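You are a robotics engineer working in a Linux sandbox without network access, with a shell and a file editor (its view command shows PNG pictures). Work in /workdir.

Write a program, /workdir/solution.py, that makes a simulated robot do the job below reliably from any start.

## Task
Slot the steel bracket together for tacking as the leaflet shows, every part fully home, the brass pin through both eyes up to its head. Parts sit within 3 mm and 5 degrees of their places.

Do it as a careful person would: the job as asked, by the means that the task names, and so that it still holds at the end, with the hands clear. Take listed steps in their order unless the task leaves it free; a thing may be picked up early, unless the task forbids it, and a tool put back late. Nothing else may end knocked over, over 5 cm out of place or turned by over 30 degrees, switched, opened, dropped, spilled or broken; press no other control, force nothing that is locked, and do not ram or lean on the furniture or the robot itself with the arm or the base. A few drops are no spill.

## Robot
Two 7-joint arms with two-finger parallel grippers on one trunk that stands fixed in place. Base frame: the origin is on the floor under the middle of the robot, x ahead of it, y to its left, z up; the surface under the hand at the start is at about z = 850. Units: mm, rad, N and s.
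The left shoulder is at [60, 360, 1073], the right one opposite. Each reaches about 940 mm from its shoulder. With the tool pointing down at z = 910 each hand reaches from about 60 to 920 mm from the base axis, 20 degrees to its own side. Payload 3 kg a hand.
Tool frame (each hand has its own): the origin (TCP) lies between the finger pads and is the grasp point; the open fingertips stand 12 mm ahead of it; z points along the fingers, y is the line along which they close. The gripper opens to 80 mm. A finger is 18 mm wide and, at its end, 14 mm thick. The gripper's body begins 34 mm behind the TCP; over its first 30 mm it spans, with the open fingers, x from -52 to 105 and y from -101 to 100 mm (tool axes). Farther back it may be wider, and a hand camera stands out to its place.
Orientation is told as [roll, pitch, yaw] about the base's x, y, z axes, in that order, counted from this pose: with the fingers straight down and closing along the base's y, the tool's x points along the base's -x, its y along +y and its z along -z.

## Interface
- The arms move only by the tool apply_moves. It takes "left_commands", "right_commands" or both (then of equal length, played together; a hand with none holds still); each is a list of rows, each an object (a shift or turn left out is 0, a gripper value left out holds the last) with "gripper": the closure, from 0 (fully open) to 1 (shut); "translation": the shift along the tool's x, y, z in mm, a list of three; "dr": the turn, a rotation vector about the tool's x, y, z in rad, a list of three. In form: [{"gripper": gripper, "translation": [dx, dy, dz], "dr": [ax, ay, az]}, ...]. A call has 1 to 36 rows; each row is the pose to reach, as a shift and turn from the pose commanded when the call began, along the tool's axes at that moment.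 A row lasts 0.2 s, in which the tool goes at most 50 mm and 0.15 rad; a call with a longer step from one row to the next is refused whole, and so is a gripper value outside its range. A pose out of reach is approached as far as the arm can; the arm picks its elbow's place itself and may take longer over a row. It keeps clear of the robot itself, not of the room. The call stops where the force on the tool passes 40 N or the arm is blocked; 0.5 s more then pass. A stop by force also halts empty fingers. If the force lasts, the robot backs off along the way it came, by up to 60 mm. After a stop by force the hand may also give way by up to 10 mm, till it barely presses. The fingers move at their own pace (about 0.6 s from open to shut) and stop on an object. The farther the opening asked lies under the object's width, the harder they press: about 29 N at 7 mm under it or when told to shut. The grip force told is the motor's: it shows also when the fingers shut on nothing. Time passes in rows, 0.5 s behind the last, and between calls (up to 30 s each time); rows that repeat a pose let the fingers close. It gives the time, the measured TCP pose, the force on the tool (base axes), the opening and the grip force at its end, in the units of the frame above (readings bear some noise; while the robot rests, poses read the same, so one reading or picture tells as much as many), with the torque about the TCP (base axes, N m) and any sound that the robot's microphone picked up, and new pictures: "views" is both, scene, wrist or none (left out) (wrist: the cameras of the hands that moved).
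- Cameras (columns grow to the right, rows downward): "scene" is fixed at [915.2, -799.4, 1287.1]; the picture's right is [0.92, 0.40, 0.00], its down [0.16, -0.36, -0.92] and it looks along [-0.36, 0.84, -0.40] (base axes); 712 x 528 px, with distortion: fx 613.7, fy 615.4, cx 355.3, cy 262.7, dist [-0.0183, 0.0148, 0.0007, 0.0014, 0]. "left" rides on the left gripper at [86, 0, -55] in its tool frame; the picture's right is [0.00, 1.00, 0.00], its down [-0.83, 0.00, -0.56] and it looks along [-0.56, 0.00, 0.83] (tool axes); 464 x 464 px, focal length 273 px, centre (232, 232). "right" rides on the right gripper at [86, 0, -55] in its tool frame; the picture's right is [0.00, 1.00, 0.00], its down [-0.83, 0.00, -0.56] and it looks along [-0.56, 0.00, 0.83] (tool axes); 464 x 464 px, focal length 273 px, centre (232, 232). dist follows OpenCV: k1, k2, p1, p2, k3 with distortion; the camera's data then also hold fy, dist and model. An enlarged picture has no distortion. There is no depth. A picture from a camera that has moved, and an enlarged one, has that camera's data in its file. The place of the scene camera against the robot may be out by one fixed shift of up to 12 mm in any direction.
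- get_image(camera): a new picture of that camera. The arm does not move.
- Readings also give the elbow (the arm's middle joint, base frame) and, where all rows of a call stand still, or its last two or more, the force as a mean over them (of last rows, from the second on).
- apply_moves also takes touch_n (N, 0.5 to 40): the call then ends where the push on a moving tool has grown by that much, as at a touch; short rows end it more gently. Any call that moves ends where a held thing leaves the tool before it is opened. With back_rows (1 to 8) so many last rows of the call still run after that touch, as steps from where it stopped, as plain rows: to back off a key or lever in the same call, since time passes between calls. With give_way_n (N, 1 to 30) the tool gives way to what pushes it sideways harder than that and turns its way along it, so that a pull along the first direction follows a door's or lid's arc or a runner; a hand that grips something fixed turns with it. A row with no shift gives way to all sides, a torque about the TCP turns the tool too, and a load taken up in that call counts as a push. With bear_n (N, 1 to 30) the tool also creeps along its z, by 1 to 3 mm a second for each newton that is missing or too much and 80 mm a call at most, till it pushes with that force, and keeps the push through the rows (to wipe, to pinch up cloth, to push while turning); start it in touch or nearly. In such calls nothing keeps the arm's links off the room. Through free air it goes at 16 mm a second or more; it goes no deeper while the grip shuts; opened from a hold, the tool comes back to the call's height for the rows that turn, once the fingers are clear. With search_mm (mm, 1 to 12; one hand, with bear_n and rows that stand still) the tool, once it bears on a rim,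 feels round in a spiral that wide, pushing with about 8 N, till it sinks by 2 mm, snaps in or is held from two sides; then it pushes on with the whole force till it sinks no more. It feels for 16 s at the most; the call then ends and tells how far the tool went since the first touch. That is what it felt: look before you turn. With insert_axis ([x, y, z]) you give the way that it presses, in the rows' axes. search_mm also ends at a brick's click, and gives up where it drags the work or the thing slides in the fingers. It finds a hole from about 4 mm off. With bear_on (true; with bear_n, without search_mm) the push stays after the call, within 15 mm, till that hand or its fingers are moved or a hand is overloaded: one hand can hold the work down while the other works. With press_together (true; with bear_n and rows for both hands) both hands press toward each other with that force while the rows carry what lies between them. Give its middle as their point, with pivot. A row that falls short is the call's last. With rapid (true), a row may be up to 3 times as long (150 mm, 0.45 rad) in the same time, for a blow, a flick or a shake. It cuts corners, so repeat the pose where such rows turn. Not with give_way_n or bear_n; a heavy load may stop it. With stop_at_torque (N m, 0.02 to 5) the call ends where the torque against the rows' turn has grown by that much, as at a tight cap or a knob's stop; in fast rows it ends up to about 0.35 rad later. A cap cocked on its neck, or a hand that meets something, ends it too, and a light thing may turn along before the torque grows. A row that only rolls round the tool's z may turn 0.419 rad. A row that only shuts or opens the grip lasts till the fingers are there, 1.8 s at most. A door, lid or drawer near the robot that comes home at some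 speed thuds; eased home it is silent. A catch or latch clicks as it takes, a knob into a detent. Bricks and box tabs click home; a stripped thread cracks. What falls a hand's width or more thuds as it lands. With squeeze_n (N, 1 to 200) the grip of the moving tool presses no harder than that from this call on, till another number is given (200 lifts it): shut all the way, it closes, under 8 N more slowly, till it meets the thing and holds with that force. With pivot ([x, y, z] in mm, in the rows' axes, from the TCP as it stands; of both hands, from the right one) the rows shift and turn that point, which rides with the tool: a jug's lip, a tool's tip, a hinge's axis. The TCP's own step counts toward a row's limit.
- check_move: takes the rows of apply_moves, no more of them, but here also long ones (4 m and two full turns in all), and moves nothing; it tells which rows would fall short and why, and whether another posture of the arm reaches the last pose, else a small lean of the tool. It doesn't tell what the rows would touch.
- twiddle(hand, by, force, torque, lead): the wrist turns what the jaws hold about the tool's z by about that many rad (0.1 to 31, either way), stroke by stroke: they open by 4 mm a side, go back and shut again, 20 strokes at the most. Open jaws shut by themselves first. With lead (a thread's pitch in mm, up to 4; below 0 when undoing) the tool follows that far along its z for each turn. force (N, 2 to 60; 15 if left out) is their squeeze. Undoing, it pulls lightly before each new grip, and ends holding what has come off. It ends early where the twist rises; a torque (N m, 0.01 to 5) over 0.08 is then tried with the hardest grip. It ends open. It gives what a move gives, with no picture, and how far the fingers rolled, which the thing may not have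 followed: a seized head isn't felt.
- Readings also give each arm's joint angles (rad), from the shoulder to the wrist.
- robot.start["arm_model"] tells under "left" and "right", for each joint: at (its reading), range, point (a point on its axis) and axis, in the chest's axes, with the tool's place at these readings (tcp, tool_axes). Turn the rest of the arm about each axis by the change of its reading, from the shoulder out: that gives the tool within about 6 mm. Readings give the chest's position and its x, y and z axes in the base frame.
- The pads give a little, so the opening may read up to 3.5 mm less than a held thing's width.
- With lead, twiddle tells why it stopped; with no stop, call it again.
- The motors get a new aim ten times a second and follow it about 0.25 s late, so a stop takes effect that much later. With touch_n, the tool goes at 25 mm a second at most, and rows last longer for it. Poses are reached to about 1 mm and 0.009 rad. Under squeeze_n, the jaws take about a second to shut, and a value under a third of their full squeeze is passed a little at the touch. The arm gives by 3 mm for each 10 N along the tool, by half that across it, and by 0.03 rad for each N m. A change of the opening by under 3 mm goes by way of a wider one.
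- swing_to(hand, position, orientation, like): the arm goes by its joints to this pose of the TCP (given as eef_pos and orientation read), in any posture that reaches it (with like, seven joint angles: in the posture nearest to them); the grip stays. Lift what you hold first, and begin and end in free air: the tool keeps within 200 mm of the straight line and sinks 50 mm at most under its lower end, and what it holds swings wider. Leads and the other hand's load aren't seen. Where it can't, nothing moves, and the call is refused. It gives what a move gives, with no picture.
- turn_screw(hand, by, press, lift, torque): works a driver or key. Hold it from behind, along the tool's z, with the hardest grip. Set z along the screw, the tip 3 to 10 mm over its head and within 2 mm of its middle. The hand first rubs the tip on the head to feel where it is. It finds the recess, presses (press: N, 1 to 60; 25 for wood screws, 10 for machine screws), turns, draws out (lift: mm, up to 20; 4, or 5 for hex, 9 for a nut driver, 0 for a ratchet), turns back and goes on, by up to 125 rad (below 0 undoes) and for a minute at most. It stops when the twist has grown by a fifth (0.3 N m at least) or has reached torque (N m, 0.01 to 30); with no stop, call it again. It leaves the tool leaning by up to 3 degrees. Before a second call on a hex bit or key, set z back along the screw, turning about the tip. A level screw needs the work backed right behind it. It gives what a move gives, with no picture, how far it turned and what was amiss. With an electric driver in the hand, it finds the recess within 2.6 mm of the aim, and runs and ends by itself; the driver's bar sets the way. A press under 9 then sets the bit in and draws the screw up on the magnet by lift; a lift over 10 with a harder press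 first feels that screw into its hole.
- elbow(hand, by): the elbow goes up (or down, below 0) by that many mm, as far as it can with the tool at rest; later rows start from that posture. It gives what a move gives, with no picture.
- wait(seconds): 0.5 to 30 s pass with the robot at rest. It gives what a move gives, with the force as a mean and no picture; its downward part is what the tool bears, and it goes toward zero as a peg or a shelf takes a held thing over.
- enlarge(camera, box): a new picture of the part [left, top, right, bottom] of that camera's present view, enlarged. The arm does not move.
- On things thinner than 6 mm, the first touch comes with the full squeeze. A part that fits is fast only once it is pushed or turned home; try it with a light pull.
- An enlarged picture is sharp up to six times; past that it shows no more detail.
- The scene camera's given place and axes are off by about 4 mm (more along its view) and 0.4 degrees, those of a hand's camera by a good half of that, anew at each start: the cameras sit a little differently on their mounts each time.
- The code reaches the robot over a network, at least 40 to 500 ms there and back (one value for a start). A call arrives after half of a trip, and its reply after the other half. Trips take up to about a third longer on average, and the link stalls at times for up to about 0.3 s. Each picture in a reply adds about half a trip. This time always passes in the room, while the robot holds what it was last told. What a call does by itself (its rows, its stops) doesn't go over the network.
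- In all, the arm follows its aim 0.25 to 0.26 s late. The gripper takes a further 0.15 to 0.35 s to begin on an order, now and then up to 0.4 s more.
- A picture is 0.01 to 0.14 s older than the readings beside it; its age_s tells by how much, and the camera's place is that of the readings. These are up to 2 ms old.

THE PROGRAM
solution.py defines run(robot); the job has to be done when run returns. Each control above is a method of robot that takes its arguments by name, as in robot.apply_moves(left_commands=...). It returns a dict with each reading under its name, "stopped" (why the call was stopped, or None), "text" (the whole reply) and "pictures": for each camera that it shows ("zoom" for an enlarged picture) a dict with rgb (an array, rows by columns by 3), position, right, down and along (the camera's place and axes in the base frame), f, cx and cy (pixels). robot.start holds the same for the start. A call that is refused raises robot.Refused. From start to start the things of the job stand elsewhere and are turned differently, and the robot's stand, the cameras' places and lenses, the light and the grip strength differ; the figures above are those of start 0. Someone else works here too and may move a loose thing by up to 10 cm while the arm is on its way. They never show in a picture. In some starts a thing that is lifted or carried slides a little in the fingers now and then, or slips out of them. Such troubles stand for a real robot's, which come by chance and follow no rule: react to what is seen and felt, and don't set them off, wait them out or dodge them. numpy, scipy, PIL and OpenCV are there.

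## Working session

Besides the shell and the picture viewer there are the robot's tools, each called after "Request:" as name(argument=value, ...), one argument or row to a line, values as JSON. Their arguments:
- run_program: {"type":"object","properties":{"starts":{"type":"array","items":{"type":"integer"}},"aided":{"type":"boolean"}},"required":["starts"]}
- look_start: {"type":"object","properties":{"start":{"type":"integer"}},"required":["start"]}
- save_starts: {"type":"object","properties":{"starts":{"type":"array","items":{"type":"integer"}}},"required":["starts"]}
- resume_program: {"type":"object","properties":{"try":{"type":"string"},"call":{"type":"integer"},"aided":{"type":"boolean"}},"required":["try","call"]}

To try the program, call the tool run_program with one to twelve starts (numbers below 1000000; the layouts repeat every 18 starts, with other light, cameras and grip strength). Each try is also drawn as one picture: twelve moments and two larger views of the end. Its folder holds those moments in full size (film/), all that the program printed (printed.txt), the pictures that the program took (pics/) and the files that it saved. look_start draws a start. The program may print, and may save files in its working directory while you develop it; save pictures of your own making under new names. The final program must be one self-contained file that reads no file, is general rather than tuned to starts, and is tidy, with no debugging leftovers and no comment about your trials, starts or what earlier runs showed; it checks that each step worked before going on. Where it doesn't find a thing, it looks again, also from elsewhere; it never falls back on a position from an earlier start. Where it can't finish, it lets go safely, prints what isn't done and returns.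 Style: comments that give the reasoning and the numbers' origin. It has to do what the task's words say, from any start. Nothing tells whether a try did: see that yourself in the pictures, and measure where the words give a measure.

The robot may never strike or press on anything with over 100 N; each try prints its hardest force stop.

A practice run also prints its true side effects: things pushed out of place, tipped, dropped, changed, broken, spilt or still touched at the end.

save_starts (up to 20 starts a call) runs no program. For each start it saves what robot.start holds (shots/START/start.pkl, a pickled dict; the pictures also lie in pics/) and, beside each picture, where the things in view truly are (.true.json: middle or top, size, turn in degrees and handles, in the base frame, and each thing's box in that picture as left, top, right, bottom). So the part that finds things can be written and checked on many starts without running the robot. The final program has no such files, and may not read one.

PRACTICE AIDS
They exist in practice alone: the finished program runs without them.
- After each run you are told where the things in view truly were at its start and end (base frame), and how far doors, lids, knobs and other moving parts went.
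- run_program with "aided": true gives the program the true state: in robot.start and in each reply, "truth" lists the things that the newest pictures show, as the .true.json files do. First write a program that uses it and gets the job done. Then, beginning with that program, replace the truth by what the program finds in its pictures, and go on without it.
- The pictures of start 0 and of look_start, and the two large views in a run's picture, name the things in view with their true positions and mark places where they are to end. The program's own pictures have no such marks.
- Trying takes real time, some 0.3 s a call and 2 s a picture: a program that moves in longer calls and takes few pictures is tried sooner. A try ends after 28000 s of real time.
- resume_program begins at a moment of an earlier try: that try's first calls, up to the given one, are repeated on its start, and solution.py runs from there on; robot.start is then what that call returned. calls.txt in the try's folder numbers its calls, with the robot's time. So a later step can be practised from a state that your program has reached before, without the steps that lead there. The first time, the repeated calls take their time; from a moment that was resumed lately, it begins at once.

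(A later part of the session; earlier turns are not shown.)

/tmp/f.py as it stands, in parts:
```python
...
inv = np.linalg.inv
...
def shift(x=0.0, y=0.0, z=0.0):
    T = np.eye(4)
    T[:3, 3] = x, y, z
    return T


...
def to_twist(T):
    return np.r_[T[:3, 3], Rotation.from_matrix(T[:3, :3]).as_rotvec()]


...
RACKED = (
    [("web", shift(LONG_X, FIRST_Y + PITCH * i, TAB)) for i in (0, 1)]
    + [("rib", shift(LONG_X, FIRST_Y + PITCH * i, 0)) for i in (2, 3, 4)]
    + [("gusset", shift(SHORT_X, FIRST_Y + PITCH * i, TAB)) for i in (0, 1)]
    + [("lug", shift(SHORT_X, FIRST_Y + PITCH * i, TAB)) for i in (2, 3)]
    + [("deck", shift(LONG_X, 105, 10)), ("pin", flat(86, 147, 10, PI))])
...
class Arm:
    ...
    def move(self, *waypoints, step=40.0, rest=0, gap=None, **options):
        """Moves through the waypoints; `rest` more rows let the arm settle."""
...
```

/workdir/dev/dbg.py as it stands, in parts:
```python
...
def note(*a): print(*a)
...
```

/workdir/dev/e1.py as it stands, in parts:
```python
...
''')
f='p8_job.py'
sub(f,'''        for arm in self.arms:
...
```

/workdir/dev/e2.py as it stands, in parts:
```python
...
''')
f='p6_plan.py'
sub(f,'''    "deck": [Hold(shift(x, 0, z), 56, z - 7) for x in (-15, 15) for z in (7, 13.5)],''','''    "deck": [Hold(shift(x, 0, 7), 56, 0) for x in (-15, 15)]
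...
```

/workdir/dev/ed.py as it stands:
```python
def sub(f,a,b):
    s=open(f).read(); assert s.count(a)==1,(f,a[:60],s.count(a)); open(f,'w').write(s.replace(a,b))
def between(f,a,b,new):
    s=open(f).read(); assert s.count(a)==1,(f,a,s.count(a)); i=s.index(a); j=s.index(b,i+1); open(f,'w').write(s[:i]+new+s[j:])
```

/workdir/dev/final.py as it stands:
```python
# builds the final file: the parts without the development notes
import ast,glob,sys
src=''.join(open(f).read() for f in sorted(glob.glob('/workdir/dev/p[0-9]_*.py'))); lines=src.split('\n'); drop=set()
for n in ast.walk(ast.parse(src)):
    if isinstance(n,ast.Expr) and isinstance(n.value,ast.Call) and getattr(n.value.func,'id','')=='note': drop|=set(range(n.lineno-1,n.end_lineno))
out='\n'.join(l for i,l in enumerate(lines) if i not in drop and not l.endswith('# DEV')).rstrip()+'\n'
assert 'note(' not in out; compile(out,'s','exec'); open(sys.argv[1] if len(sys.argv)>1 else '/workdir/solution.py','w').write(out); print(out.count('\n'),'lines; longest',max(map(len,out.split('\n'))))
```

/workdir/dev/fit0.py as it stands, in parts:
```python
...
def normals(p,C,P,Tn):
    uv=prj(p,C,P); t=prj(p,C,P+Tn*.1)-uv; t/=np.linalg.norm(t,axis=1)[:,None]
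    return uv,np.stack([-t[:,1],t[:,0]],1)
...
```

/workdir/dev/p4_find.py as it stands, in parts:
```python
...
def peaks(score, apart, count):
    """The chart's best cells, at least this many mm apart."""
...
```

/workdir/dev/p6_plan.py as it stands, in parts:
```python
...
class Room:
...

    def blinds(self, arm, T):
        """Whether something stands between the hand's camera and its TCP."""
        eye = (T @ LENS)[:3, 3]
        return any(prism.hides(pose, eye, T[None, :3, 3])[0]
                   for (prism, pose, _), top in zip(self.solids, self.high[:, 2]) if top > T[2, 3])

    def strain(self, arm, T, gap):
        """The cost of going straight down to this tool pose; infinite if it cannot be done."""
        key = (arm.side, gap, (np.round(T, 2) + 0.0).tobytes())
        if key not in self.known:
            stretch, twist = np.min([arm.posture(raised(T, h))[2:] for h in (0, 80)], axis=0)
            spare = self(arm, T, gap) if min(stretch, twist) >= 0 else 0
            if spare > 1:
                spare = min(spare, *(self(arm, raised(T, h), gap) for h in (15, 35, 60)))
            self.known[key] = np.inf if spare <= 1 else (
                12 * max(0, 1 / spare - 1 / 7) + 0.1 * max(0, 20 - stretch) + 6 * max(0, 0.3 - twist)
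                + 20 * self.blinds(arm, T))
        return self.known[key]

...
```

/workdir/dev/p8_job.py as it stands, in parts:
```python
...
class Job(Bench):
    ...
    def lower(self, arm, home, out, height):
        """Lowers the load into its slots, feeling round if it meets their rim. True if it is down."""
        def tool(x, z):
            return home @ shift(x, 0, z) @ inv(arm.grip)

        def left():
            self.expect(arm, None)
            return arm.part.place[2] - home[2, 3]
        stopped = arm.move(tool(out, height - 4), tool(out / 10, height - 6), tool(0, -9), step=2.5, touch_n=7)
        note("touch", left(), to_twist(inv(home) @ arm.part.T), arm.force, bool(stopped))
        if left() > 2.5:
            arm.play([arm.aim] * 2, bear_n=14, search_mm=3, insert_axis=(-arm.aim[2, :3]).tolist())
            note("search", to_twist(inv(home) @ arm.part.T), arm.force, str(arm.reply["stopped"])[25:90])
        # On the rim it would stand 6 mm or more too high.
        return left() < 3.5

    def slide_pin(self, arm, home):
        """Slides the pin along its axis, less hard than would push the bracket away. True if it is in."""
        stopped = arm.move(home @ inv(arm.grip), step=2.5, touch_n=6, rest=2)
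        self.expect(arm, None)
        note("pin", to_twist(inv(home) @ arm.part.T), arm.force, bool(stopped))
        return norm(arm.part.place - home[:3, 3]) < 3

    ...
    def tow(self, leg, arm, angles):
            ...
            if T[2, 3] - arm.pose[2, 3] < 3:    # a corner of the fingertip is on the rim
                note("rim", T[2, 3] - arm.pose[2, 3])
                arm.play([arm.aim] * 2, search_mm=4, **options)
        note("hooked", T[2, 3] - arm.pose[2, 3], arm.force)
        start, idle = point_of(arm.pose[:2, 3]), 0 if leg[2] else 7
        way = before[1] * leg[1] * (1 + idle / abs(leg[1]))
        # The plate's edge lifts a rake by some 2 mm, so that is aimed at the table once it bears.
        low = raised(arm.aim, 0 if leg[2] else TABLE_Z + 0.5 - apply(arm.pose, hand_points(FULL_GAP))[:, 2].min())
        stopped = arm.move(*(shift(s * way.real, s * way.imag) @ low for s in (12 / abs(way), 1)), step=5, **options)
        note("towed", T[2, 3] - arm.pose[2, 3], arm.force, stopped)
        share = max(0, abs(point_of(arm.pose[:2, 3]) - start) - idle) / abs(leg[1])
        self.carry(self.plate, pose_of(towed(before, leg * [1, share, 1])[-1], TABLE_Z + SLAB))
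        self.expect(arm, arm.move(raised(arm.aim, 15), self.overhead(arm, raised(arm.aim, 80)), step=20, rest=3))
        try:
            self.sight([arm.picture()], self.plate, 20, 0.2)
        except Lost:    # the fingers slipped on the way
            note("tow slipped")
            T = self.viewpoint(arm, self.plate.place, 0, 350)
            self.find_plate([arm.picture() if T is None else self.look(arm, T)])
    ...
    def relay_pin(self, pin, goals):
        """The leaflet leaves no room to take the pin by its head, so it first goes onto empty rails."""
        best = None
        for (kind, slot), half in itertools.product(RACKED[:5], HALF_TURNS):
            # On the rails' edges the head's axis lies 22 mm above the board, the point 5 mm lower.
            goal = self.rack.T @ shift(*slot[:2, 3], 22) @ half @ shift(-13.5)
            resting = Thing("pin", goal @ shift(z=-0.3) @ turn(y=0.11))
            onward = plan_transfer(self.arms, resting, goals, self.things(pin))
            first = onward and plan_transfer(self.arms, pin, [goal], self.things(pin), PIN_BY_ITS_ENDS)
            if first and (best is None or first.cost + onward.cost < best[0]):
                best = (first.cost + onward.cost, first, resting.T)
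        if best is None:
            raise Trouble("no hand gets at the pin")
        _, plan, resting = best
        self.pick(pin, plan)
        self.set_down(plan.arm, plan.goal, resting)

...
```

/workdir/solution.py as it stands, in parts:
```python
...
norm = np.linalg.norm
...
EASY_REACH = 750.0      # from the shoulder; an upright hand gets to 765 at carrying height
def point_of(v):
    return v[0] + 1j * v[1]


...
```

```bash
cd /workdir/dev; cat > e9.py <<'E'
from ed import *
sub('p6_plan.py','def blinds(self, arm, T)','def blinds(self, T)')
sub('p6_plan.py','self.blinds(arm, T)','self.blinds(T)')
sub('p8_job.py','stopped = arm.move(tool(out, height - 4)','arm.move(tool(out, height - 4)')
sub('p8_job.py','note("touch", left(), to_twist(inv(home) @ arm.part.T), arm.force, bool(stopped))','note("touch", left(), to_twist(inv(home) @ arm.part.T), arm.force, bool(arm.reply["stopped"]))')
sub('p8_job.py','stopped = arm.move(home @ inv(arm.grip), step=2.5','arm.move(home @ inv(arm.grip), step=2.5')
sub('p8_job.py','note("pin", to_twist(inv(home) @ arm.part.T), arm.force, bool(stopped))','note("pin", to_twist(inv(home) @ arm.part.T), arm.force, bool(arm.reply["stopped"]))')
sub('p8_job.py','stopped = arm.move(*(shift(s * way.real','arm.move(*(shift(s * way.real')
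sub('p8_job.py','arm.force, stopped)\n        share','arm.force, arm.reply["stopped"])\n        share')
sub('p8_job.py','for (kind, slot), half in itertools.product(RACKED[:5]','for (_, slot), half in itertools.product(RACKED[:5]')
E
python3 e9.py; python3 final.py; awk 'length>120{print FILENAME": "FNR": "$0}' p?_*.py
```

```text
2329 lines; longest 127
p4_find.py: 56:     return [flat(*CHART[cell], z, yaws[scores[:, cell[0], cell[1]].argmax()]) for cell in peaks(scores.max(0), 20, count)]
p4_find.py: 155:             score = score + seen.reshape(len(grid), -1) @ normals.ravel().astype(np.float32) / np.median(norm(along, axis=1))
p8_job.py: 247:             fine = np.any([np.abs(out) < EASY_REACH + 110 * np.cos(np.maximum(np.abs(np.angle(-spin * ways / out)) - slack, 0))
p8_job.py: 520:             racked = part.T[2, 2] > 0.97 and any(norm(part.place - (self.rack.T @ slot)[:3, 3]) < 12 for _, slot in RACKED)
```

```bash
cd /workdir/dev; cat > e9.py <<'E'
from ed import *
sub('p4_find.py','.argmax()]) for cell in peaks(scores.max(0), 20, count)]','.argmax()])\n            for cell in peaks(scores.max(0), 20, count)]')
sub('p4_find.py','''            score = score + seen.reshape(len(grid), -1) @ normals.ravel().astype(np.float32) / np.median(norm(along, axis=1))''','''            scale = np.median(norm(along, axis=1))
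            score = score + seen.reshape(len(grid), -1) @ normals.ravel().astype(np.float32) / scale''')
sub('p8_job.py','''            fine = np.any([np.abs(out) < EASY_REACH + 110 * np.cos(np.maximum(np.abs(np.angle(-spin * ways / out)) - slack, 0))
                           for out in (points - point_of(arm.shoulder) for arm in self.arms)], axis=0)
''','''            out = np.array([points - point_of(arm.shoulder) for arm in self.arms])
            askew = np.maximum(np.abs(np.angle(-spin * ways / out)) - slack, 0)
            fine = (np.abs(out) < EASY_REACH + 110 * np.cos(askew)).any(0)
''')
sub('p8_job.py','''            racked = part.T[2, 2] > 0.97 and any(norm(part.place - (self.rack.T @ slot)[:3, 3]) < 12 for _, slot in RACKED)
''','''            to_slot = min(norm(part.place - (self.rack.T @ slot)[:3, 3]) for _, slot in RACKED)
            racked = part.T[2, 2] > 0.97 and to_slot < 12
''')
E
python3 e9.py; python3 final.py; mkdir -p bak28; cp p?_*.py bak28/; cp ../solution.py bak28/solution.py; cd ..; python3 -c "import solution"
```

```text
2333 lines; longest 119
```

Request:
run_program(
  starts=[138,139,140,141,142,143,144,145,146,147,148,149],
)

```text
start 138: the program ran to its end; ended at 574 s after 291 calls; force stops 0; side effects: none; picture: runs/028_start138/film.png
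truly, at the start (base frame, mm): slotted foot plate middle [709.0, -338.0, 854.0], turned -154.0 degrees; long web middle [438.0, -128.0, 894.0], turned -46.0 degrees; toe gusset middle [526.0, -218.0, 888.0], turned -46.0 degrees; eye lug middle [590.0, -155.0, 888.0], turned -46.0 degrees; bolt boss middle [721.0, -66.0, 873.0], turned 58.0 degrees; long web middle [471.0, -96.0, 894.0], turned -46.0 degrees; toe gusset middle [558.0, -187.0, 888.0], turned -46.0 degrees; eye lug middle [622.0, -124.0, 888.0], turned -46.0 degrees; bolt boss middle [775.0, -263.0, 869.0], turned 111.0 degrees; cross rib middle [503.0, -65.0, 887.0], turned -46.0 degrees; cross rib middle [536.0, -34.0, 887.0], turned -46.0 degrees; cross rib middle [568.0, -3.0, 887.0], turned -46.0 degrees; slotted deck middle [618.0, 46.0, 876.0], turned -46.0 degrees; brass lining pin middle [729.0, -9.0, 872.0], turned 44.0 degrees; bracket leaflet middle [905.0, 14.0, 983.0], turned -45.0 degrees; plate rack board middle [574.0, -59.0, 862.0], turned -46.0 degrees
truly, at the end (base frame, mm): slotted foot plate middle [693.0, -302.0, 854.0], turned -154.0 degrees; long web middle [701.0, -318.0, 883.0], turned 26.0 degrees; toe gusset middle [633.0, -331.0, 876.0], turned -154.0 degrees; eye lug middle [679.0, -309.0, 934.0], turned -64.0 degrees; bolt boss middle [745.0, -231.0, 861.0], turned -5.0 degrees; long web middle [685.0, -286.0, 883.0], turned 26.0 degrees; toe gusset middle [753.0, -273.0, 876.0], turned 26.0 degrees; eye lug middle [707.0, -295.0, 934.0], turned -64.0 degrees; bolt boss middle [641.0, -374.0, 861.0], turned 128.0 degrees; cross rib middle [693.0, -302.0, 883.0], turned -64.0 degrees; cross rib middle [654.0, -321.0, 883.0], turned -64.0 degrees; cross rib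 middle [733.0, -283.0, 883.0], turned -64.0 degrees; slotted deck middle [693.0, -302.0, 912.0], turned 26.0 degrees; brass lining pin middle [698.0, -300.0, 940.0], turned 117.0 degrees
truly, parts that move: clamp screw turns from -1440 (shut) to 1440 (open) degrees: -240 at the start, -240 to -240 on the way, -240 at the end; clamp arm slides from -20 (shut) to 60 (open) mm: 0.5 at the start, 0.5 to 0.6 on the way, 0.6 at the end; clamp pad slides from -7 (shut) to 7 (open) mm: -1.2 at the start, -1.2 to -1.2 on the way, -1.2 at the end
The bracket is together, ready for tacking.

start 139: the simulator could not run this start; take another

start 140: the program ran to its end; ended at 720 s after 324 calls; force stops 0; side effects: none; picture: runs/028_start140/film.png
truly, at the start (base frame, mm): slotted foot plate middle [739.0, -78.0, 854.0], turned -142.0 degrees; long web middle [433.0, 9.0, 894.0], turned -45.0 degrees; toe gusset middle [522.0, -79.0, 888.0], turned -45.0 degrees; eye lug middle [585.0, -15.0, 888.0], turned -45.0 degrees; bolt boss middle [719.0, -245.0, 861.0], turned 81.0 degrees; long web middle [465.0, 41.0, 894.0], turned -45.0 degrees; toe gusset middle [554.0, -48.0, 888.0], turned -45.0 degrees; eye lug middle [617.0, 17.0, 888.0], turned -45.0 degrees; bolt boss middle [698.0, -172.0, 869.0], turned -78.0 degrees; cross rib middle [496.0, 73.0, 887.0], turned -45.0 degrees; cross rib middle [528.0, 105.0, 887.0], turned -45.0 degrees; cross rib middle [560.0, 137.0, 887.0], turned -45.0 degrees; slotted deck middle [609.0, 187.0, 876.0], turned -45.0 degrees; brass lining pin middle [722.0, 134.0, 872.0], turned 45.0 degrees; clamp screw middle [866.0, -336.0, 948.0], turned to -240.0 degrees (shut -1440.0, open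 1440.0); clamp pad middle [863.0, -339.0, 904.0], slid to -1.2 (shut -7.0, open 7.0)
truly, at the end (base frame, mm): slotted foot plate middle [509.0, -224.0, 854.0], turned 175.0 degrees; long web middle [508.0, -242.0, 883.0], turned -5.0 degrees; toe gusset middle [576.0, -230.0, 876.0], turned -5.0 degrees; eye lug middle [525.0, -226.0, 934.0], turned -94.0 degrees; bolt boss middle [590.0, -189.0, 861.0], turned 108.0 degrees; long web middle [511.0, -206.0, 883.0], turned -5.0 degrees; toe gusset middle [442.0, -218.0, 876.0], turned 175.0 degrees; eye lug middle [493.0, -223.0, 934.0], turned -95.0 degrees; bolt boss middle [428.0, -260.0, 861.0], turned -99.0 degrees; cross rib middle [466.0, -221.0, 883.0], turned -95.0 degrees; cross rib middle [509.0, -225.0, 883.0], turned -95.0 degrees; cross rib middle [553.0, -228.0, 883.0], turned -95.0 degrees; slotted deck middle [509.0, -224.0, 912.0], turned -5.0 degrees; brass lining pin middle [515.0, -225.0, 940.0], turned -95.0 degrees
truly, parts that move: clamp screw turns from -1440 (shut) to 1440 (open) degrees: -240 at the start, -240 to -240 on the way, -240 at the end; clamp pad slides from -7 (shut) to 7 (open) mm: -1.2 at the start, -1.2 to -1.2 on the way, -1.2 at the end; clamp arm slides from -20 (shut) to 60 (open) mm: 0.5 at the start, 0.5 to 0.5 on the way, 0.5 at the end
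The bracket is together, ready for tacking.

start 141: the program ran to its end; ended at 914 s after 384 calls; force stops 0; side effects: none; picture: runs/028_start141/film.png
truly, at the start (base frame, mm): slotted foot plate middle [817.0, -142.0, 854.0], turned -36.0 degrees; long web middle [400.0, -39.0, 894.0], turned -45.0 degrees; toe gusset middle [489.0, -128.0, 888.0], turned -45.0 degrees; eye lug middle [552.0, -64.0, 888.0], turned -45.0 degrees; bolt boss middle [585.0, -221.0, 861.0], turned -132.0 degrees; long web middle [431.0, -7.0, 894.0], turned -45.0 degrees; toe gusset middle [520.0, -96.0, 888.0], turned -45.0 degrees; eye lug middle [583.0, -32.0, 888.0], turned -45.0 degrees; bolt boss middle [759.0, 11.0, 861.0], turned -80.0 degrees; cross rib middle [463.0, 25.0, 887.0], turned -45.0 degrees; cross rib middle [495.0, 57.0, 887.0], turned -45.0 degrees; cross rib middle [527.0, 88.0, 887.0], turned -45.0 degrees; slotted deck middle [576.0, 138.0, 876.0], turned -45.0 degrees; brass lining pin middle [688.0, 85.0, 872.0], turned 45.0 degrees; plate rack board middle [534.0, 32.0, 862.0], turned -45.0 degrees; bracket leaflet middle [886.0, 118.0, 983.0], turned -38.0 degrees
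truly, at the end (base frame, mm): slotted foot plate middle [683.0, -174.0, 854.0], turned -46.0 degrees; long web middle [670.0, -187.0, 883.0], turned -46.0 degrees; toe gusset middle [636.0, -126.0, 876.0], turned 134.0 degrees; eye lug middle [694.0, -186.0, 934.0], turned 44.0 degrees; bolt boss middle [767.0, -201.0, 861.0], turned -133.0 degrees; long web middle [696.0, -162.0, 883.0], turned -46.0 degrees; toe gusset middle [729.0, -223.0, 876.0], turned -46.0 degrees; eye lug middle [671.0, -163.0, 934.0], turned 44.0 degrees; bolt boss middle [599.0, -147.0, 861.0], turned -64.0 degrees; cross rib middle [652.0, -143.0, 883.0], turned -136.0 degrees; cross rib middle [683.0, -174.0, 883.0], turned -136.0 degrees; cross rib middle [713.0, -206.0, 883.0], turned 44.0 degrees; slotted deck middle [683.0, -174.0, 912.0], turned -46.0 degrees; brass lining pin middle [687.0, -178.0, 940.0], turned 45.0 degrees
truly, parts that move: clamp screw turns from -1440 (shut) to 1440 (open) degrees: -240 at the start, -240 to -240 on the way, -240 at the end; clamp pad slides from -7 (shut) to 7 (open) mm: -1.2 at the start, -1.2 to -1.2 on the way, -1.2 at the end; clamp arm slides from -20 (shut) to 60 (open) mm: 0.5 at the start, 0.5 to 0.6 on the way, 0.6 at the end
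The bracket is together, ready for tacking.

start 142: the program ran to its end; ended at 903 s after 392 calls; force stops 0; side effects: none; picture: runs/028_start142/film.png
truly, at the start (base frame, mm): slotted foot plate middle [721.0, -233.0, 854.0], turned -94.0 degrees; long web middle [435.0, -74.0, 894.0], turned -45.0 degrees; toe gusset middle [524.0, -163.0, 888.0], turned -45.0 degrees; eye lug middle [587.0, -99.0, 888.0], turned -45.0 degrees; bolt boss middle [370.0, -88.0, 862.0], turned -45.0 degrees; long web middle [467.0, -42.0, 894.0], turned -45.0 degrees; toe gusset middle [556.0, -132.0, 888.0], turned -45.0 degrees; eye lug middle [619.0, -67.0, 888.0], turned -45.0 degrees; bolt boss middle [698.0, -176.0, 869.0], turned 111.0 degrees; cross rib middle [499.0, -11.0, 887.0], turned -45.0 degrees; cross rib middle [530.0, 21.0, 887.0], turned -45.0 degrees; cross rib middle [562.0, 53.0, 887.0], turned -45.0 degrees; slotted deck middle [612.0, 103.0, 876.0], turned -45.0 degrees; brass lining pin middle [724.0, 50.0, 872.0], turned 45.0 degrees; plate rack board middle [569.0, -4.0, 862.0], turned -45.0 degrees; bracket leaflet middle [905.0, 85.0, 983.0], turned -45.0 degrees
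truly, at the end (base frame, mm): slotted foot plate middle [679.0, -245.0, 854.0], turned -127.0 degrees; long web middle [665.0, -234.0, 883.0], turned -127.0 degrees; toe gusset middle [639.0, -298.0, 876.0], turned -127.0 degrees; eye lug middle [688.0, -232.0, 934.0], turned -37.0 degrees; bolt boss middle [693.0, -157.0, 861.0], turned -66.0 degrees; long web middle [693.0, -256.0, 883.0], turned -127.0 degrees; toe gusset middle [720.0, -191.0, 876.0], turned 53.0 degrees; eye lug middle [669.0, -257.0, 934.0], turned -37.0 degrees; bolt boss middle [665.0, -332.0, 861.0], turned 84.0 degrees; cross rib middle [706.0, -209.0, 883.0], turned -37.0 degrees; cross rib middle [679.0, -244.0, 883.0], turned -37.0 degrees; cross rib middle [652.0, -279.0, 883.0], turned -37.0 degrees; slotted deck middle [679.0, -245.0, 912.0], turned -127.0 degrees; brass lining pin middle [682.0, -240.0, 940.0], turned -38.0 degrees
truly, parts that move: clamp screw turns from -1440 (shut) to 1440 (open) degrees: -240 at the start, -240 to -240 on the way, -240 at the end; clamp pad slides from -7 (shut) to 7 (open) mm: -1.2 at the start, -1.2 to -1.2 on the way, -1.2 at the end; clamp arm slides from -20 (shut) to 60 (open) mm: 0.5 at the start, 0.5 to 0.6 on the way, 0.6 at the end
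The bracket is together, ready for tacking.

start 143: the program ran to its end; ended at 712 s after 322 calls; force stops 0; side effects: none; picture: runs/028_start143/film.png
truly, at the start (base frame, mm): slotted foot plate middle [814.0, 102.0, 854.0], turned 64.0 degrees; long web middle [504.0, -108.0, 894.0], turned 0.0 degrees; toe gusset middle [630.0, -108.0, 888.0], turned 0.0 degrees; eye lug middle [629.0, -18.0, 888.0], turned 0.0 degrees; bolt boss middle [718.0, 226.0, 861.0], turned -88.0 degrees; long web middle [504.0, -63.0, 894.0], turned 0.0 degrees; toe gusset middle [630.0, -63.0, 888.0], turned 0.0 degrees; eye lug middle [629.0, 27.0, 888.0], turned 0.0 degrees; bolt boss middle [686.0, -77.0, 861.0], turned 51.0 degrees; cross rib middle [504.0, -18.0, 887.0], turned 0.0 degrees; cross rib middle [504.0, 27.0, 887.0], turned 0.0 degrees; cross rib middle [504.0, 72.0, 887.0], turned 0.0 degrees; slotted deck middle [504.0, 142.0, 876.0], turned 0.0 degrees; brass lining pin middle [621.0, 184.0, 872.0], turned 90.0 degrees; bracket leaflet middle [730.0, 350.0, 983.0], turned 0.0 degrees; plate rack board middle [549.0, 37.0, 862.0], turned 0.0 degrees
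truly, at the end (base frame, mm): slotted foot plate middle [704.0, -249.0, 854.0], turned 43.0 degrees; long web middle [716.0, -262.0, 883.0], turned 42.0 degrees; toe gusset middle [655.0, -295.0, 876.0], turned -137.0 degrees; eye lug middle [691.0, -260.0, 934.0], turned -48.0 degrees; bolt boss middle [732.0, -165.0, 861.0], turned -123.0 degrees; long web middle [691.0, -236.0, 883.0], turned 42.0 degrees; toe gusset middle [753.0, -204.0, 876.0], turned 43.0 degrees; eye lug middle [715.0, -238.0, 934.0], turned -48.0 degrees; bolt boss middle [675.0, -333.0, 861.0], turned 126.0 degrees; cross rib middle [671.0, -279.0, 883.0], turned -47.0 degrees; cross rib middle [703.0, -249.0, 883.0], turned -47.0 degrees; cross rib middle [736.0, -220.0, 883.0], turned -48.0 degrees; slotted deck middle [703.0, -249.0, 912.0], turned 42.0 degrees; brass lining pin middle [707.0, -245.0, 940.0], turned 133.0 degrees; teaching monitor middle [315.0, 627.0, 1219.0], turned to 0.0 degrees (shut -8.0, open 3.0); bracket leaflet middle [730.0, 350.0, 983.0], turned 0.0 degrees
truly, parts that move: teaching monitor turns from -8 (shut) to 3 (open) degrees: 0 at the start, 0 to 0 on the way, 0 at the end; clamp screw turns from -1440 (shut) to 1440 (open) degrees: -240 at the start, -240 to -240 on the way, -240 at the end; clamp pad slides from -7 (shut) to 7 (open) mm: -1.2 at the start, -1.2 to -1.2 on the way, -1.2 at the end
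The bracket is together, ready for tacking.

start 144: the program ran to its end; ended at 759 s after 328 calls; force stops 0; side effects: none; picture: runs/028_start144/film.png
truly, at the start (base frame, mm): slotted foot plate middle [643.0, -218.0, 854.0], turned 9.0 degrees; long web middle [436.0, 16.0, 894.0], turned -45.0 degrees; toe gusset middle [524.0, -74.0, 888.0], turned -45.0 degrees; eye lug middle [588.0, -10.0, 888.0], turned -45.0 degrees; bolt boss middle [662.0, -201.0, 869.0], turned -106.0 degrees; long web middle [468.0, 48.0, 894.0], turned -45.0 degrees; toe gusset middle [556.0, -42.0, 888.0], turned -45.0 degrees; eye lug middle [620.0, 22.0, 888.0], turned -45.0 degrees; bolt boss middle [588.0, -161.0, 869.0], turned -64.0 degrees; cross rib middle [500.0, 79.0, 887.0], turned -45.0 degrees; cross rib middle [532.0, 111.0, 887.0], turned -45.0 degrees; cross rib middle [564.0, 142.0, 887.0], turned -45.0 degrees; slotted deck middle [614.0, 191.0, 876.0], turned -45.0 degrees; brass lining pin middle [726.0, 138.0, 872.0], turned 45.0 degrees; plate rack board middle [571.0, 86.0, 862.0], turned -45.0 degrees; clamp screw middle [866.0, -336.0, 948.0], turned to -240.0 degrees (shut -1440.0, open 1440.0)
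truly, at the end (base frame, mm): slotted foot plate middle [486.0, -216.0, 854.0], turned -11.0 degrees; long web middle [482.0, -233.0, 883.0], turned -11.0 degrees; toe gusset middle [552.0, -229.0, 876.0], turned -11.0 degrees; eye lug middle [501.0, -219.0, 934.0], turned -101.0 degrees; bolt boss middle [571.0, -190.0, 861.0], turned -103.0 degrees; long web middle [489.0, -198.0, 883.0], turned -11.0 degrees; toe gusset middle [420.0, -203.0, 876.0], turned 169.0 degrees; eye lug middle [470.0, -213.0, 934.0], turned -101.0 degrees; bolt boss middle [401.0, -242.0, 861.0], turned 15.0 degrees; cross rib middle [443.0, -208.0, 883.0], turned -101.0 degrees; cross rib middle [529.0, -224.0, 883.0], turned -101.0 degrees; cross rib middle [486.0, -216.0, 883.0], turned -101.0 degrees; slotted deck middle [486.0, -216.0, 912.0], turned -11.0 degrees; brass lining pin middle [491.0, -217.0, 940.0], turned 79.0 degrees
truly, parts that move: clamp screw turns from -1440 (shut) to 1440 (open) degrees: -240 at the start, -240 to -240 on the way, -240 at the end; clamp pad slides from -7 (shut) to 7 (open) mm: -1.2 at the start, -1.2 to -1.2 on the way, -1.2 at the end
The bracket is together, ready for tacking.

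start 145: the program ran to its end; ended at 1362 s after 488 calls; force stops 0; side effects: none; picture: runs/028_start145/film.png
truly, at the start (base frame, mm): slotted foot plate middle [752.0, -189.0, 854.0], turned -141.0 degrees; long web middle [470.0, -39.0, 894.0], turned -45.0 degrees; toe gusset middle [559.0, -128.0, 888.0], turned -45.0 degrees; eye lug middle [622.0, -64.0, 888.0], turned -45.0 degrees; bolt boss middle [696.0, -93.0, 861.0], turned 76.0 degrees; long web middle [502.0, -7.0, 894.0], turned -45.0 degrees; toe gusset middle [591.0, -96.0, 888.0], turned -45.0 degrees; eye lug middle [654.0, -32.0, 888.0], turned -45.0 degrees; bolt boss middle [793.0, -64.0, 861.0], turned 19.0 degrees; cross rib middle [534.0, 25.0, 887.0], turned -45.0 degrees; cross rib middle [566.0, 57.0, 887.0], turned -45.0 degrees; cross rib middle [597.0, 89.0, 887.0], turned -45.0 degrees; slotted deck middle [647.0, 138.0, 876.0], turned -45.0 degrees; brass lining pin middle [759.0, 85.0, 872.0], turned 45.0 degrees; plate rack board middle [605.0, 32.0, 862.0], turned -45.0 degrees; clamp screw middle [902.0, -371.0, 948.0], turned to -240.0 degrees (shut -1440.0, open 1440.0)
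truly, at the end (base frame, mm): slotted foot plate middle [457.0, -254.0, 854.0], turned -142.0 degrees; long web middle [446.0, -240.0, 883.0], turned 39.0 degrees; toe gusset middle [510.0, -213.0, 876.0], turned 37.0 degrees; eye lug middle [623.0, -63.0, 888.0], turned -45.0 degrees; bolt boss middle [422.0, -336.0, 861.0], turned 54.0 degrees; long web middle [468.0, -268.0, 883.0], turned 39.0 degrees; toe gusset middle [404.0, -296.0, 876.0], turned -142.0 degrees; eye lug middle [517.0, -177.0, 869.0], turned -54.0 degrees; bolt boss middle [491.0, -173.0, 861.0], turned 54.0 degrees; cross rib middle [491.0, -227.0, 883.0], turned -52.0 degrees; cross rib middle [457.0, -254.0, 883.0], turned -51.0 degrees; cross rib middle [423.0, -282.0, 883.0], turned -51.0 degrees; slotted deck middle [457.0, -254.0, 912.0], turned -141.0 degrees; brass lining pin middle [759.0, 85.0, 872.0], turned 43.0 degrees
truly, parts that move: clamp screw turns from -1440 (shut) to 1440 (open) degrees: -240 at the start, -240 to -240 on the way, -240 at the end; clamp pad slides from -7 (shut) to 7 (open) mm: -1.2 at the start, -1.2 to -1.2 on the way, -1.2 at the end; clamp arm slides from -20 (shut) to 60 (open) mm: 0.5 at the start, 0.5 to 0.6 on the way, 0.6 at the end
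Stopped: a lug is not to be seen. Not done: lug, lug, pin.

start 146: the program ran to its end; ended at 858 s after 365 calls; force stops 0; side effects: none; picture: runs/028_start146/film.png
truly, at the start (base frame, mm): slotted foot plate middle [727.0, -231.0, 854.0], turned 89.0 degrees; long web middle [505.0, -4.0, 894.0], turned -45.0 degrees; toe gusset middle [594.0, -93.0, 888.0], turned -45.0 degrees; eye lug middle [657.0, -29.0, 888.0], turned -45.0 degrees; bolt boss middle [687.0, -106.0, 861.0], turned 23.0 degrees; long web middle [537.0, 28.0, 894.0], turned -45.0 degrees; toe gusset middle [626.0, -61.0, 888.0], turned -45.0 degrees; eye lug middle [689.0, 3.0, 888.0], turned -45.0 degrees; bolt boss middle [732.0, -182.0, 869.0], turned -35.0 degrees; cross rib middle [569.0, 60.0, 887.0], turned -45.0 degrees; cross rib middle [601.0, 92.0, 887.0], turned -45.0 degrees; cross rib middle [633.0, 123.0, 887.0], turned -45.0 degrees; slotted deck middle [682.0, 173.0, 876.0], turned -45.0 degrees; brass lining pin middle [794.0, 120.0, 872.0], turned 45.0 degrees; plate rack board middle [640.0, 67.0, 862.0], turned -45.0 degrees; bracket leaflet middle [977.0, 153.0, 983.0], turned -45.0 degrees
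truly, at the end (base frame, mm): slotted foot plate middle [466.0, -196.0, 854.0], turned 117.0 degrees; long web middle [450.0, -204.0, 883.0], turned -63.0 degrees; toe gusset middle [496.0, -256.0, 876.0], turned -63.0 degrees; eye lug middle [459.0, -181.0, 934.0], turned 26.0 degrees; bolt boss middle [538.0, -247.0, 861.0], turned 15.0 degrees; long web middle [482.0, -188.0, 883.0], turned -63.0 degrees; toe gusset middle [436.0, -136.0, 876.0], turned 116.0 degrees; eye lug middle [473.0, -210.0, 934.0], turned 26.0 degrees; bolt boss middle [393.0, -145.0, 861.0], turned -32.0 degrees; cross rib middle [446.0, -157.0, 883.0], turned 27.0 degrees; cross rib middle [486.0, -235.0, 883.0], turned 27.0 degrees; cross rib middle [466.0, -196.0, 883.0], turned 27.0 degrees; slotted deck middle [466.0, -196.0, 912.0], turned -64.0 degrees; brass lining pin middle [469.0, -202.0, 940.0], turned 27.0 degrees
truly, parts that move: clamp screw turns from -1440 (shut) to 1440 (open) degrees: -240 at the start, -240 to -240 on the way, -240 at the end; clamp pad slides from -7 (shut) to 7 (open) mm: -1.2 at the start, -1.2 to -1.2 on the way, -1.2 at the end
The bracket is together, ready for tacking.

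start 147: the program ran to its end; ended at 547 s after 276 calls; force stops 0; side effects: none; picture: runs/028_start147/film.png
truly, at the start (base frame, mm): slotted foot plate middle [613.0, -326.0, 854.0], turned -132.0 degrees; long web middle [391.0, -118.0, 894.0], turned -44.0 degrees; toe gusset middle [482.0, -206.0, 888.0], turned -44.0 degrees; eye lug middle [544.0, -140.0, 888.0], turned -44.0 degrees; bolt boss middle [683.0, -265.0, 869.0], turned -160.0 degrees; long web middle [423.0, -86.0, 894.0], turned -44.0 degrees; toe gusset middle [513.0, -173.0, 888.0], turned -44.0 degrees; eye lug middle [575.0, -108.0, 888.0], turned -44.0 degrees; bolt boss middle [708.0, -115.0, 861.0], turned -64.0 degrees; cross rib middle [454.0, -53.0, 887.0], turned -44.0 degrees; cross rib middle [485.0, -21.0, 887.0], turned -44.0 degrees; cross rib middle [517.0, 11.0, 887.0], turned -44.0 degrees; slotted deck middle [565.0, 61.0, 876.0], turned -44.0 degrees; brass lining pin middle [678.0, 10.0, 872.0], turned 46.0 degrees; plate rack board middle [525.0, -45.0, 862.0], turned -44.0 degrees; clamp screw middle [831.0, -442.0, 948.0], turned to -240.0 degrees (shut -1440.0, open 1440.0)
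truly, at the end (base frame, mm): slotted foot plate middle [611.0, -325.0, 854.0], turned -132.0 degrees; long web middle [597.0, -313.0, 883.0], turned -132.0 degrees; toe gusset middle [565.0, -375.0, 876.0], turned -133.0 degrees; eye lug middle [600.0, -337.0, 934.0], turned -42.0 degrees; bolt boss middle [589.0, -411.0, 861.0], turned -161.0 degrees; long web middle [624.0, -337.0, 883.0], turned -132.0 degrees; toe gusset middle [655.0, -276.0, 876.0], turned 48.0 degrees; eye lug middle [621.0, -313.0, 934.0], turned -42.0 degrees; bolt boss middle [632.0, -239.0, 861.0], turned -92.0 degrees; cross rib middle [581.0, -358.0, 883.0], turned -42.0 degrees; cross rib middle [610.0, -325.0, 883.0], turned -42.0 degrees; cross rib middle [640.0, -293.0, 883.0], turned -42.0 degrees; slotted deck middle [611.0, -325.0, 912.0], turned -132.0 degrees; brass lining pin middle [614.0, -320.0, 940.0], turned 138.0 degrees
truly, parts that move: clamp screw turns from -1440 (shut) to 1440 (open) degrees: -240 at the start, -240 to -240 on the way, -240 at the end; clamp pad slides from -7 (shut) to 7 (open) mm: -1.2 at the start, -1.2 to -1.2 on the way, -1.2 at the end; clamp arm slides from -20 (shut) to 60 (open) mm: 0.5 at the start, 0.5 to 0.5 on the way, 0.5 at the end
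The bracket is together, ready for tacking.

start 148: the program ran to its end; ended at 796 s after 308 calls; force stops 0; side effects: none; picture: runs/028_start148/film.png
truly, at the start (base frame, mm): slotted foot plate middle [775.0, -192.0, 854.0], turned 59.0 degrees; long web middle [541.0, 32.0, 894.0], turned -45.0 degrees; toe gusset middle [630.0, -57.0, 888.0], turned -45.0 degrees; eye lug middle [693.0, 7.0, 888.0], turned -45.0 degrees; bolt boss middle [850.0, -4.0, 861.0], turned 153.0 degrees; long web middle [573.0, 64.0, 894.0], turned -45.0 degrees; toe gusset middle [662.0, -25.0, 888.0], turned -45.0 degrees; eye lug middle [725.0, 39.0, 888.0], turned -45.0 degrees; bolt boss middle [684.0, -114.0, 861.0], turned 102.0 degrees; cross rib middle [605.0, 96.0, 887.0], turned -45.0 degrees; cross rib middle [636.0, 127.0, 887.0], turned -45.0 degrees; cross rib middle [668.0, 159.0, 887.0], turned -45.0 degrees; slotted deck middle [718.0, 209.0, 876.0], turned -45.0 degrees; brass lining pin middle [830.0, 156.0, 872.0], turned 45.0 degrees; plate rack board middle [675.0, 103.0, 862.0], turned -45.0 degrees; clamp screw middle [972.0, -300.0, 948.0], turned to -240.0 degrees (shut -1440.0, open 1440.0)
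truly, at the end (base frame, mm): slotted foot plate middle [507.0, -175.0, 854.0], turned 47.0 degrees; long web middle [494.0, -162.0, 883.0], turned -133.0 degrees; toe gusset middle [462.0, -224.0, 876.0], turned -133.0 degrees; eye lug middle [497.0, -187.0, 934.0], turned -43.0 degrees; bolt boss middle [530.0, -89.0, 861.0], turned 34.0 degrees; long web middle [521.0, -187.0, 883.0], turned -133.0 degrees; toe gusset middle [553.0, -125.0, 876.0], turned 47.0 degrees; eye lug middle [518.0, -163.0, 934.0], turned -43.0 degrees; bolt boss middle [485.0, -261.0, 861.0], turned 106.0 degrees; cross rib middle [537.0, -142.0, 883.0], turned -43.0 degrees; cross rib middle [507.0, -175.0, 883.0], turned -43.0 degrees; cross rib middle [478.0, -207.0, 883.0], turned -43.0 degrees; slotted deck middle [507.0, -175.0, 912.0], turned -133.0 degrees; brass lining pin middle [511.0, -171.0, 940.0], turned -43.0 degrees
truly, parts that move: clamp screw turns from -1440 (shut) to 1440 (open) degrees: -240 at the start, -240 to -240 on the way, -240 at the end; clamp pad slides from -7 (shut) to 7 (open) mm: -1.2 at the start, -1.2 to -1.2 on the way, -1.2 at the end; clamp arm slides from -20 (shut) to 60 (open) mm: 0.6 at the start, 0.6 to 0.6 on the way, 0.6 at the end
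The bracket is together, ready for tacking.

start 149: the program ran to its end; ended at 1062 s after 355 calls; force stops 0; side effects: none; picture: runs/028_start149/film.png
truly, at the start (base frame, mm): slotted foot plate middle [773.0, -119.0, 854.0], turned 123.0 degrees; long web middle [482.0, 13.0, 894.0], turned -45.0 degrees; toe gusset middle [570.0, -76.0, 888.0], turned -45.0 degrees; eye lug middle [634.0, -12.0, 888.0], turned -45.0 degrees; bolt boss middle [713.0, -63.0, 869.0], turned 6.0 degrees; long web middle [513.0, 45.0, 894.0], turned -45.0 degrees; toe gusset middle [602.0, -45.0, 888.0], turned -45.0 degrees; eye lug middle [665.0, 20.0, 888.0], turned -45.0 degrees; bolt boss middle [851.0, 28.0, 861.0], turned 146.0 degrees; cross rib middle [545.0, 76.0, 887.0], turned -45.0 degrees; cross rib middle [577.0, 108.0, 887.0], turned -45.0 degrees; cross rib middle [609.0, 140.0, 887.0], turned -45.0 degrees; slotted deck middle [659.0, 189.0, 876.0], turned -45.0 degrees; brass lining pin middle [771.0, 137.0, 872.0], turned 45.0 degrees; plate rack board middle [616.0, 83.0, 862.0], turned -45.0 degrees; clamp screw middle [902.0, -300.0, 948.0], turned to -240.0 degrees (shut -1440.0, open 1440.0)
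truly, at the end (base frame, mm): slotted foot plate middle [489.0, -221.0, 854.0], turned 123.0 degrees; long web middle [474.0, -232.0, 883.0], turned -57.0 degrees; toe gusset middle [526.0, -278.0, 876.0], turned -57.0 degrees; eye lug middle [634.0, -12.0, 888.0], turned -45.0 degrees; bolt boss middle [411.0, -179.0, 861.0], turned 12.0 degrees; long web middle [504.0, -212.0, 883.0], turned 123.0 degrees; eye lug middle [665.0, 20.0, 888.0], turned -45.0 degrees; bolt boss middle [892.0, -30.0, 861.0], turned 149.0 degrees; cross rib middle [465.0, -185.0, 883.0], turned 33.0 degrees; cross rib middle [489.0, -222.0, 883.0], turned 33.0 degrees; cross rib middle [513.0, -258.0, 883.0], turned 33.0 degrees; slotted deck middle [659.0, 189.0, 876.0], turned -45.0 degrees; brass lining pin middle [770.0, 136.0, 872.0], turned 45.0 degrees
truly, parts that move: clamp screw turns from -1440 (shut) to 1440 (open) degrees: -240 at the start, -240 to -240 on the way, -240 at the end; clamp pad slides from -7 (shut) to 7 (open) mm: -1.2 at the start, -1.2 to -1.2 on the way, -1.2 at the end; clamp arm slides from -20 (shut) to 60 (open) mm: 0.5 at the start, 0.5 to 0.5 on the way, 0.5 at the end
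Stopped: there is no way to move a boss aside. Not done: boss, deck, lug, lug, pin.
```

View /workdir/runs/028_start145/film.png

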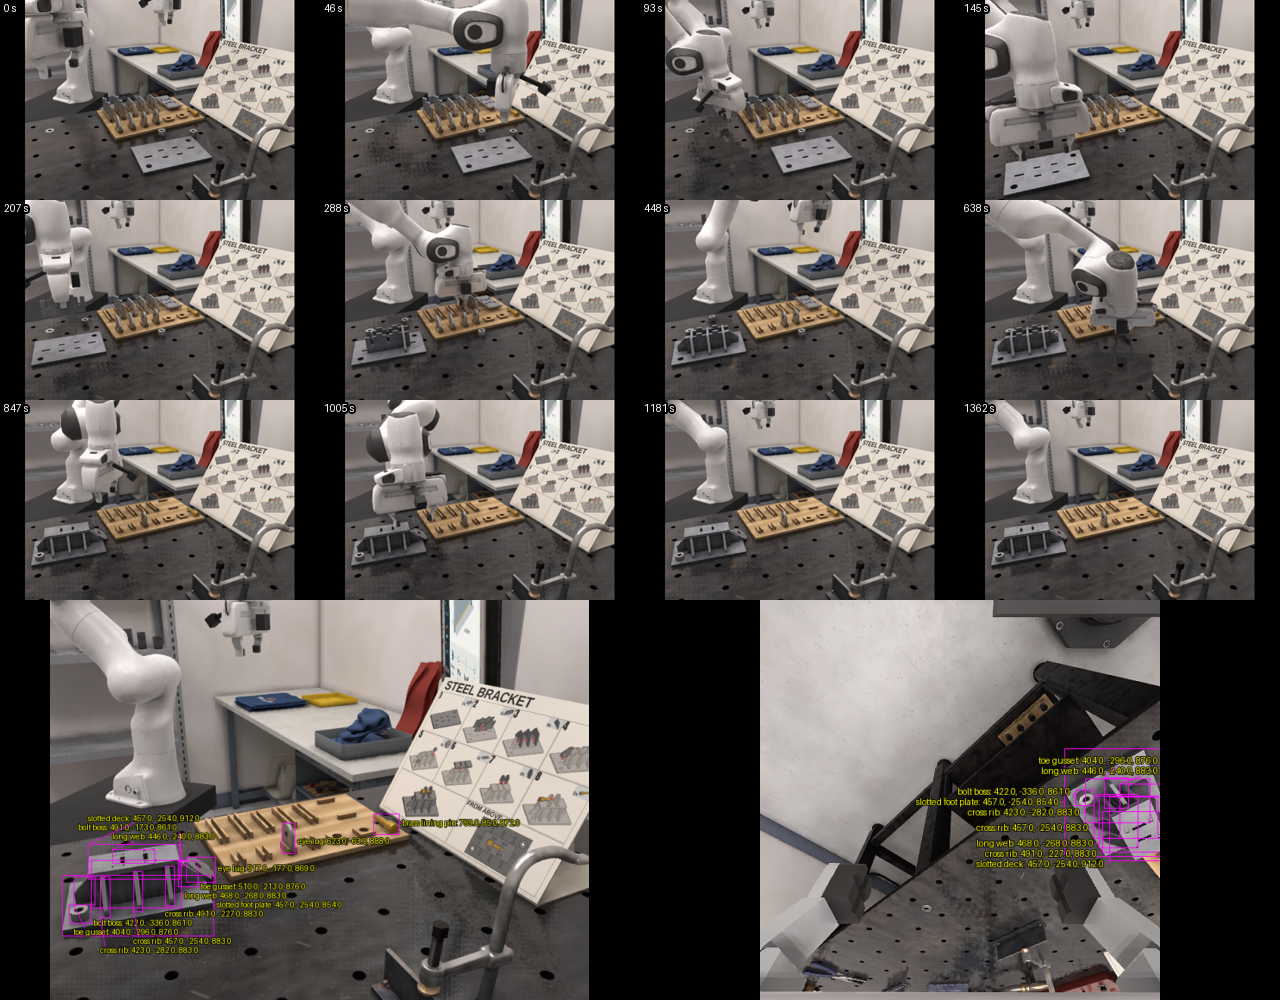

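View /workdir/runs/028_start149/film.png

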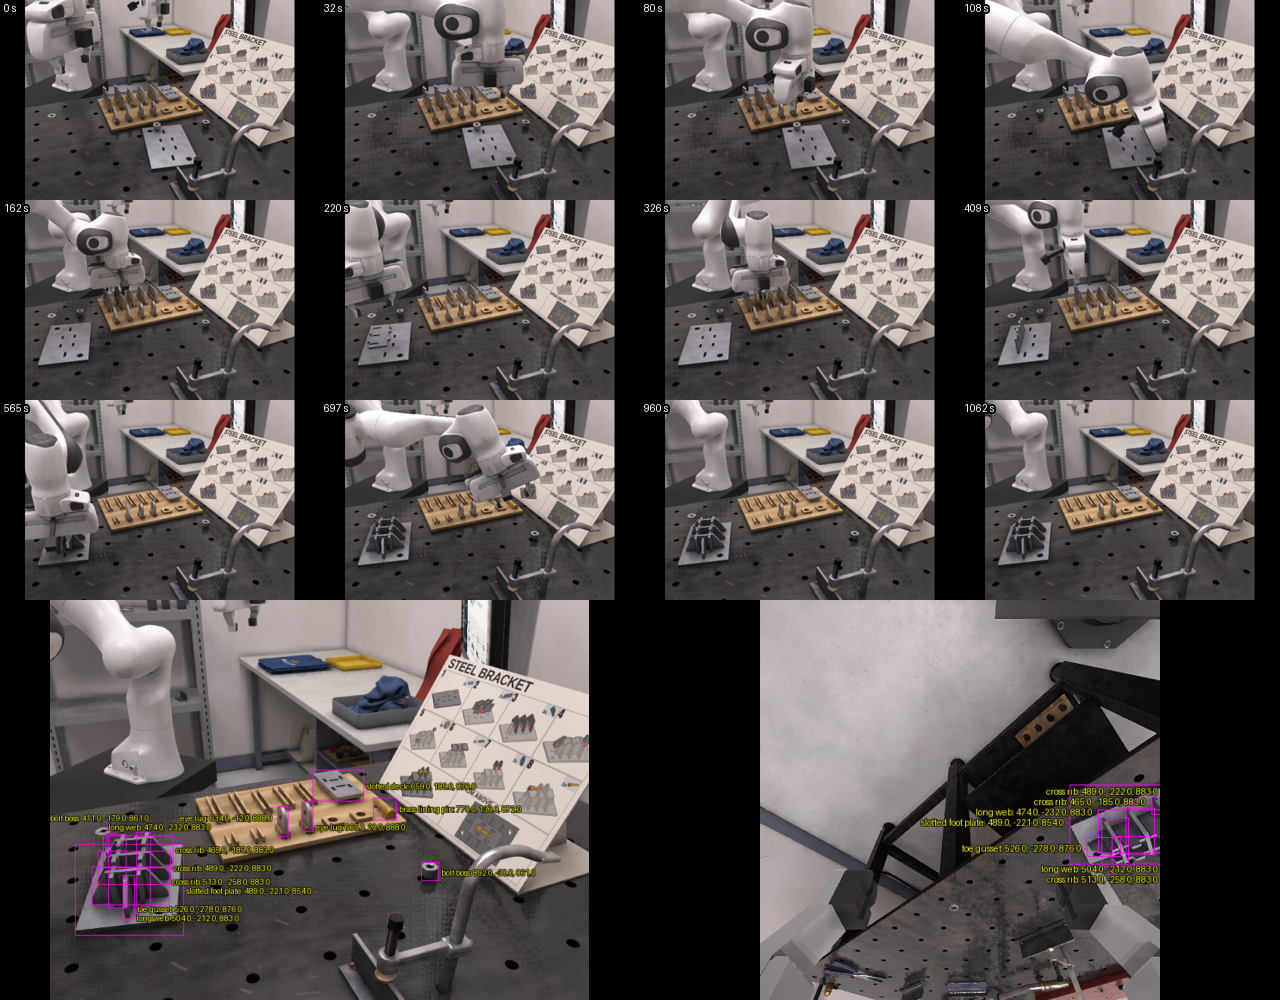

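```bash
cd /workdir/runs/028_start145; ls; ls pics | wc -l; ls pics | tail -4; cat pics/$(ls pics | grep json | tail -1); grep -n "left the tool" calls.txt | cut -c1-300; tail -3 calls.txt | cut -c1-400; ls ../028_start139
```

```text
calls.txt
film
film.png
pics
printed.txt
solution.py
422
542_zoom.json
542_zoom.png
544_left.json
544_left.png
{"position": [575.7, -351.1, 1069.1], "right": [-0.7353, -0.676, 0.0477], "down": [-0.636, 0.7127, 0.2959], "along": [-0.2339, 0.1873, -0.954], "f": 273.2, "cx": 232.0, "cy": 232.0, "age_s": 0.024}486 1346.7 s apply_moves
487 1346.7 s get_image
488 1361.6 s apply_moves
pics
printed.txt
solution.py
```

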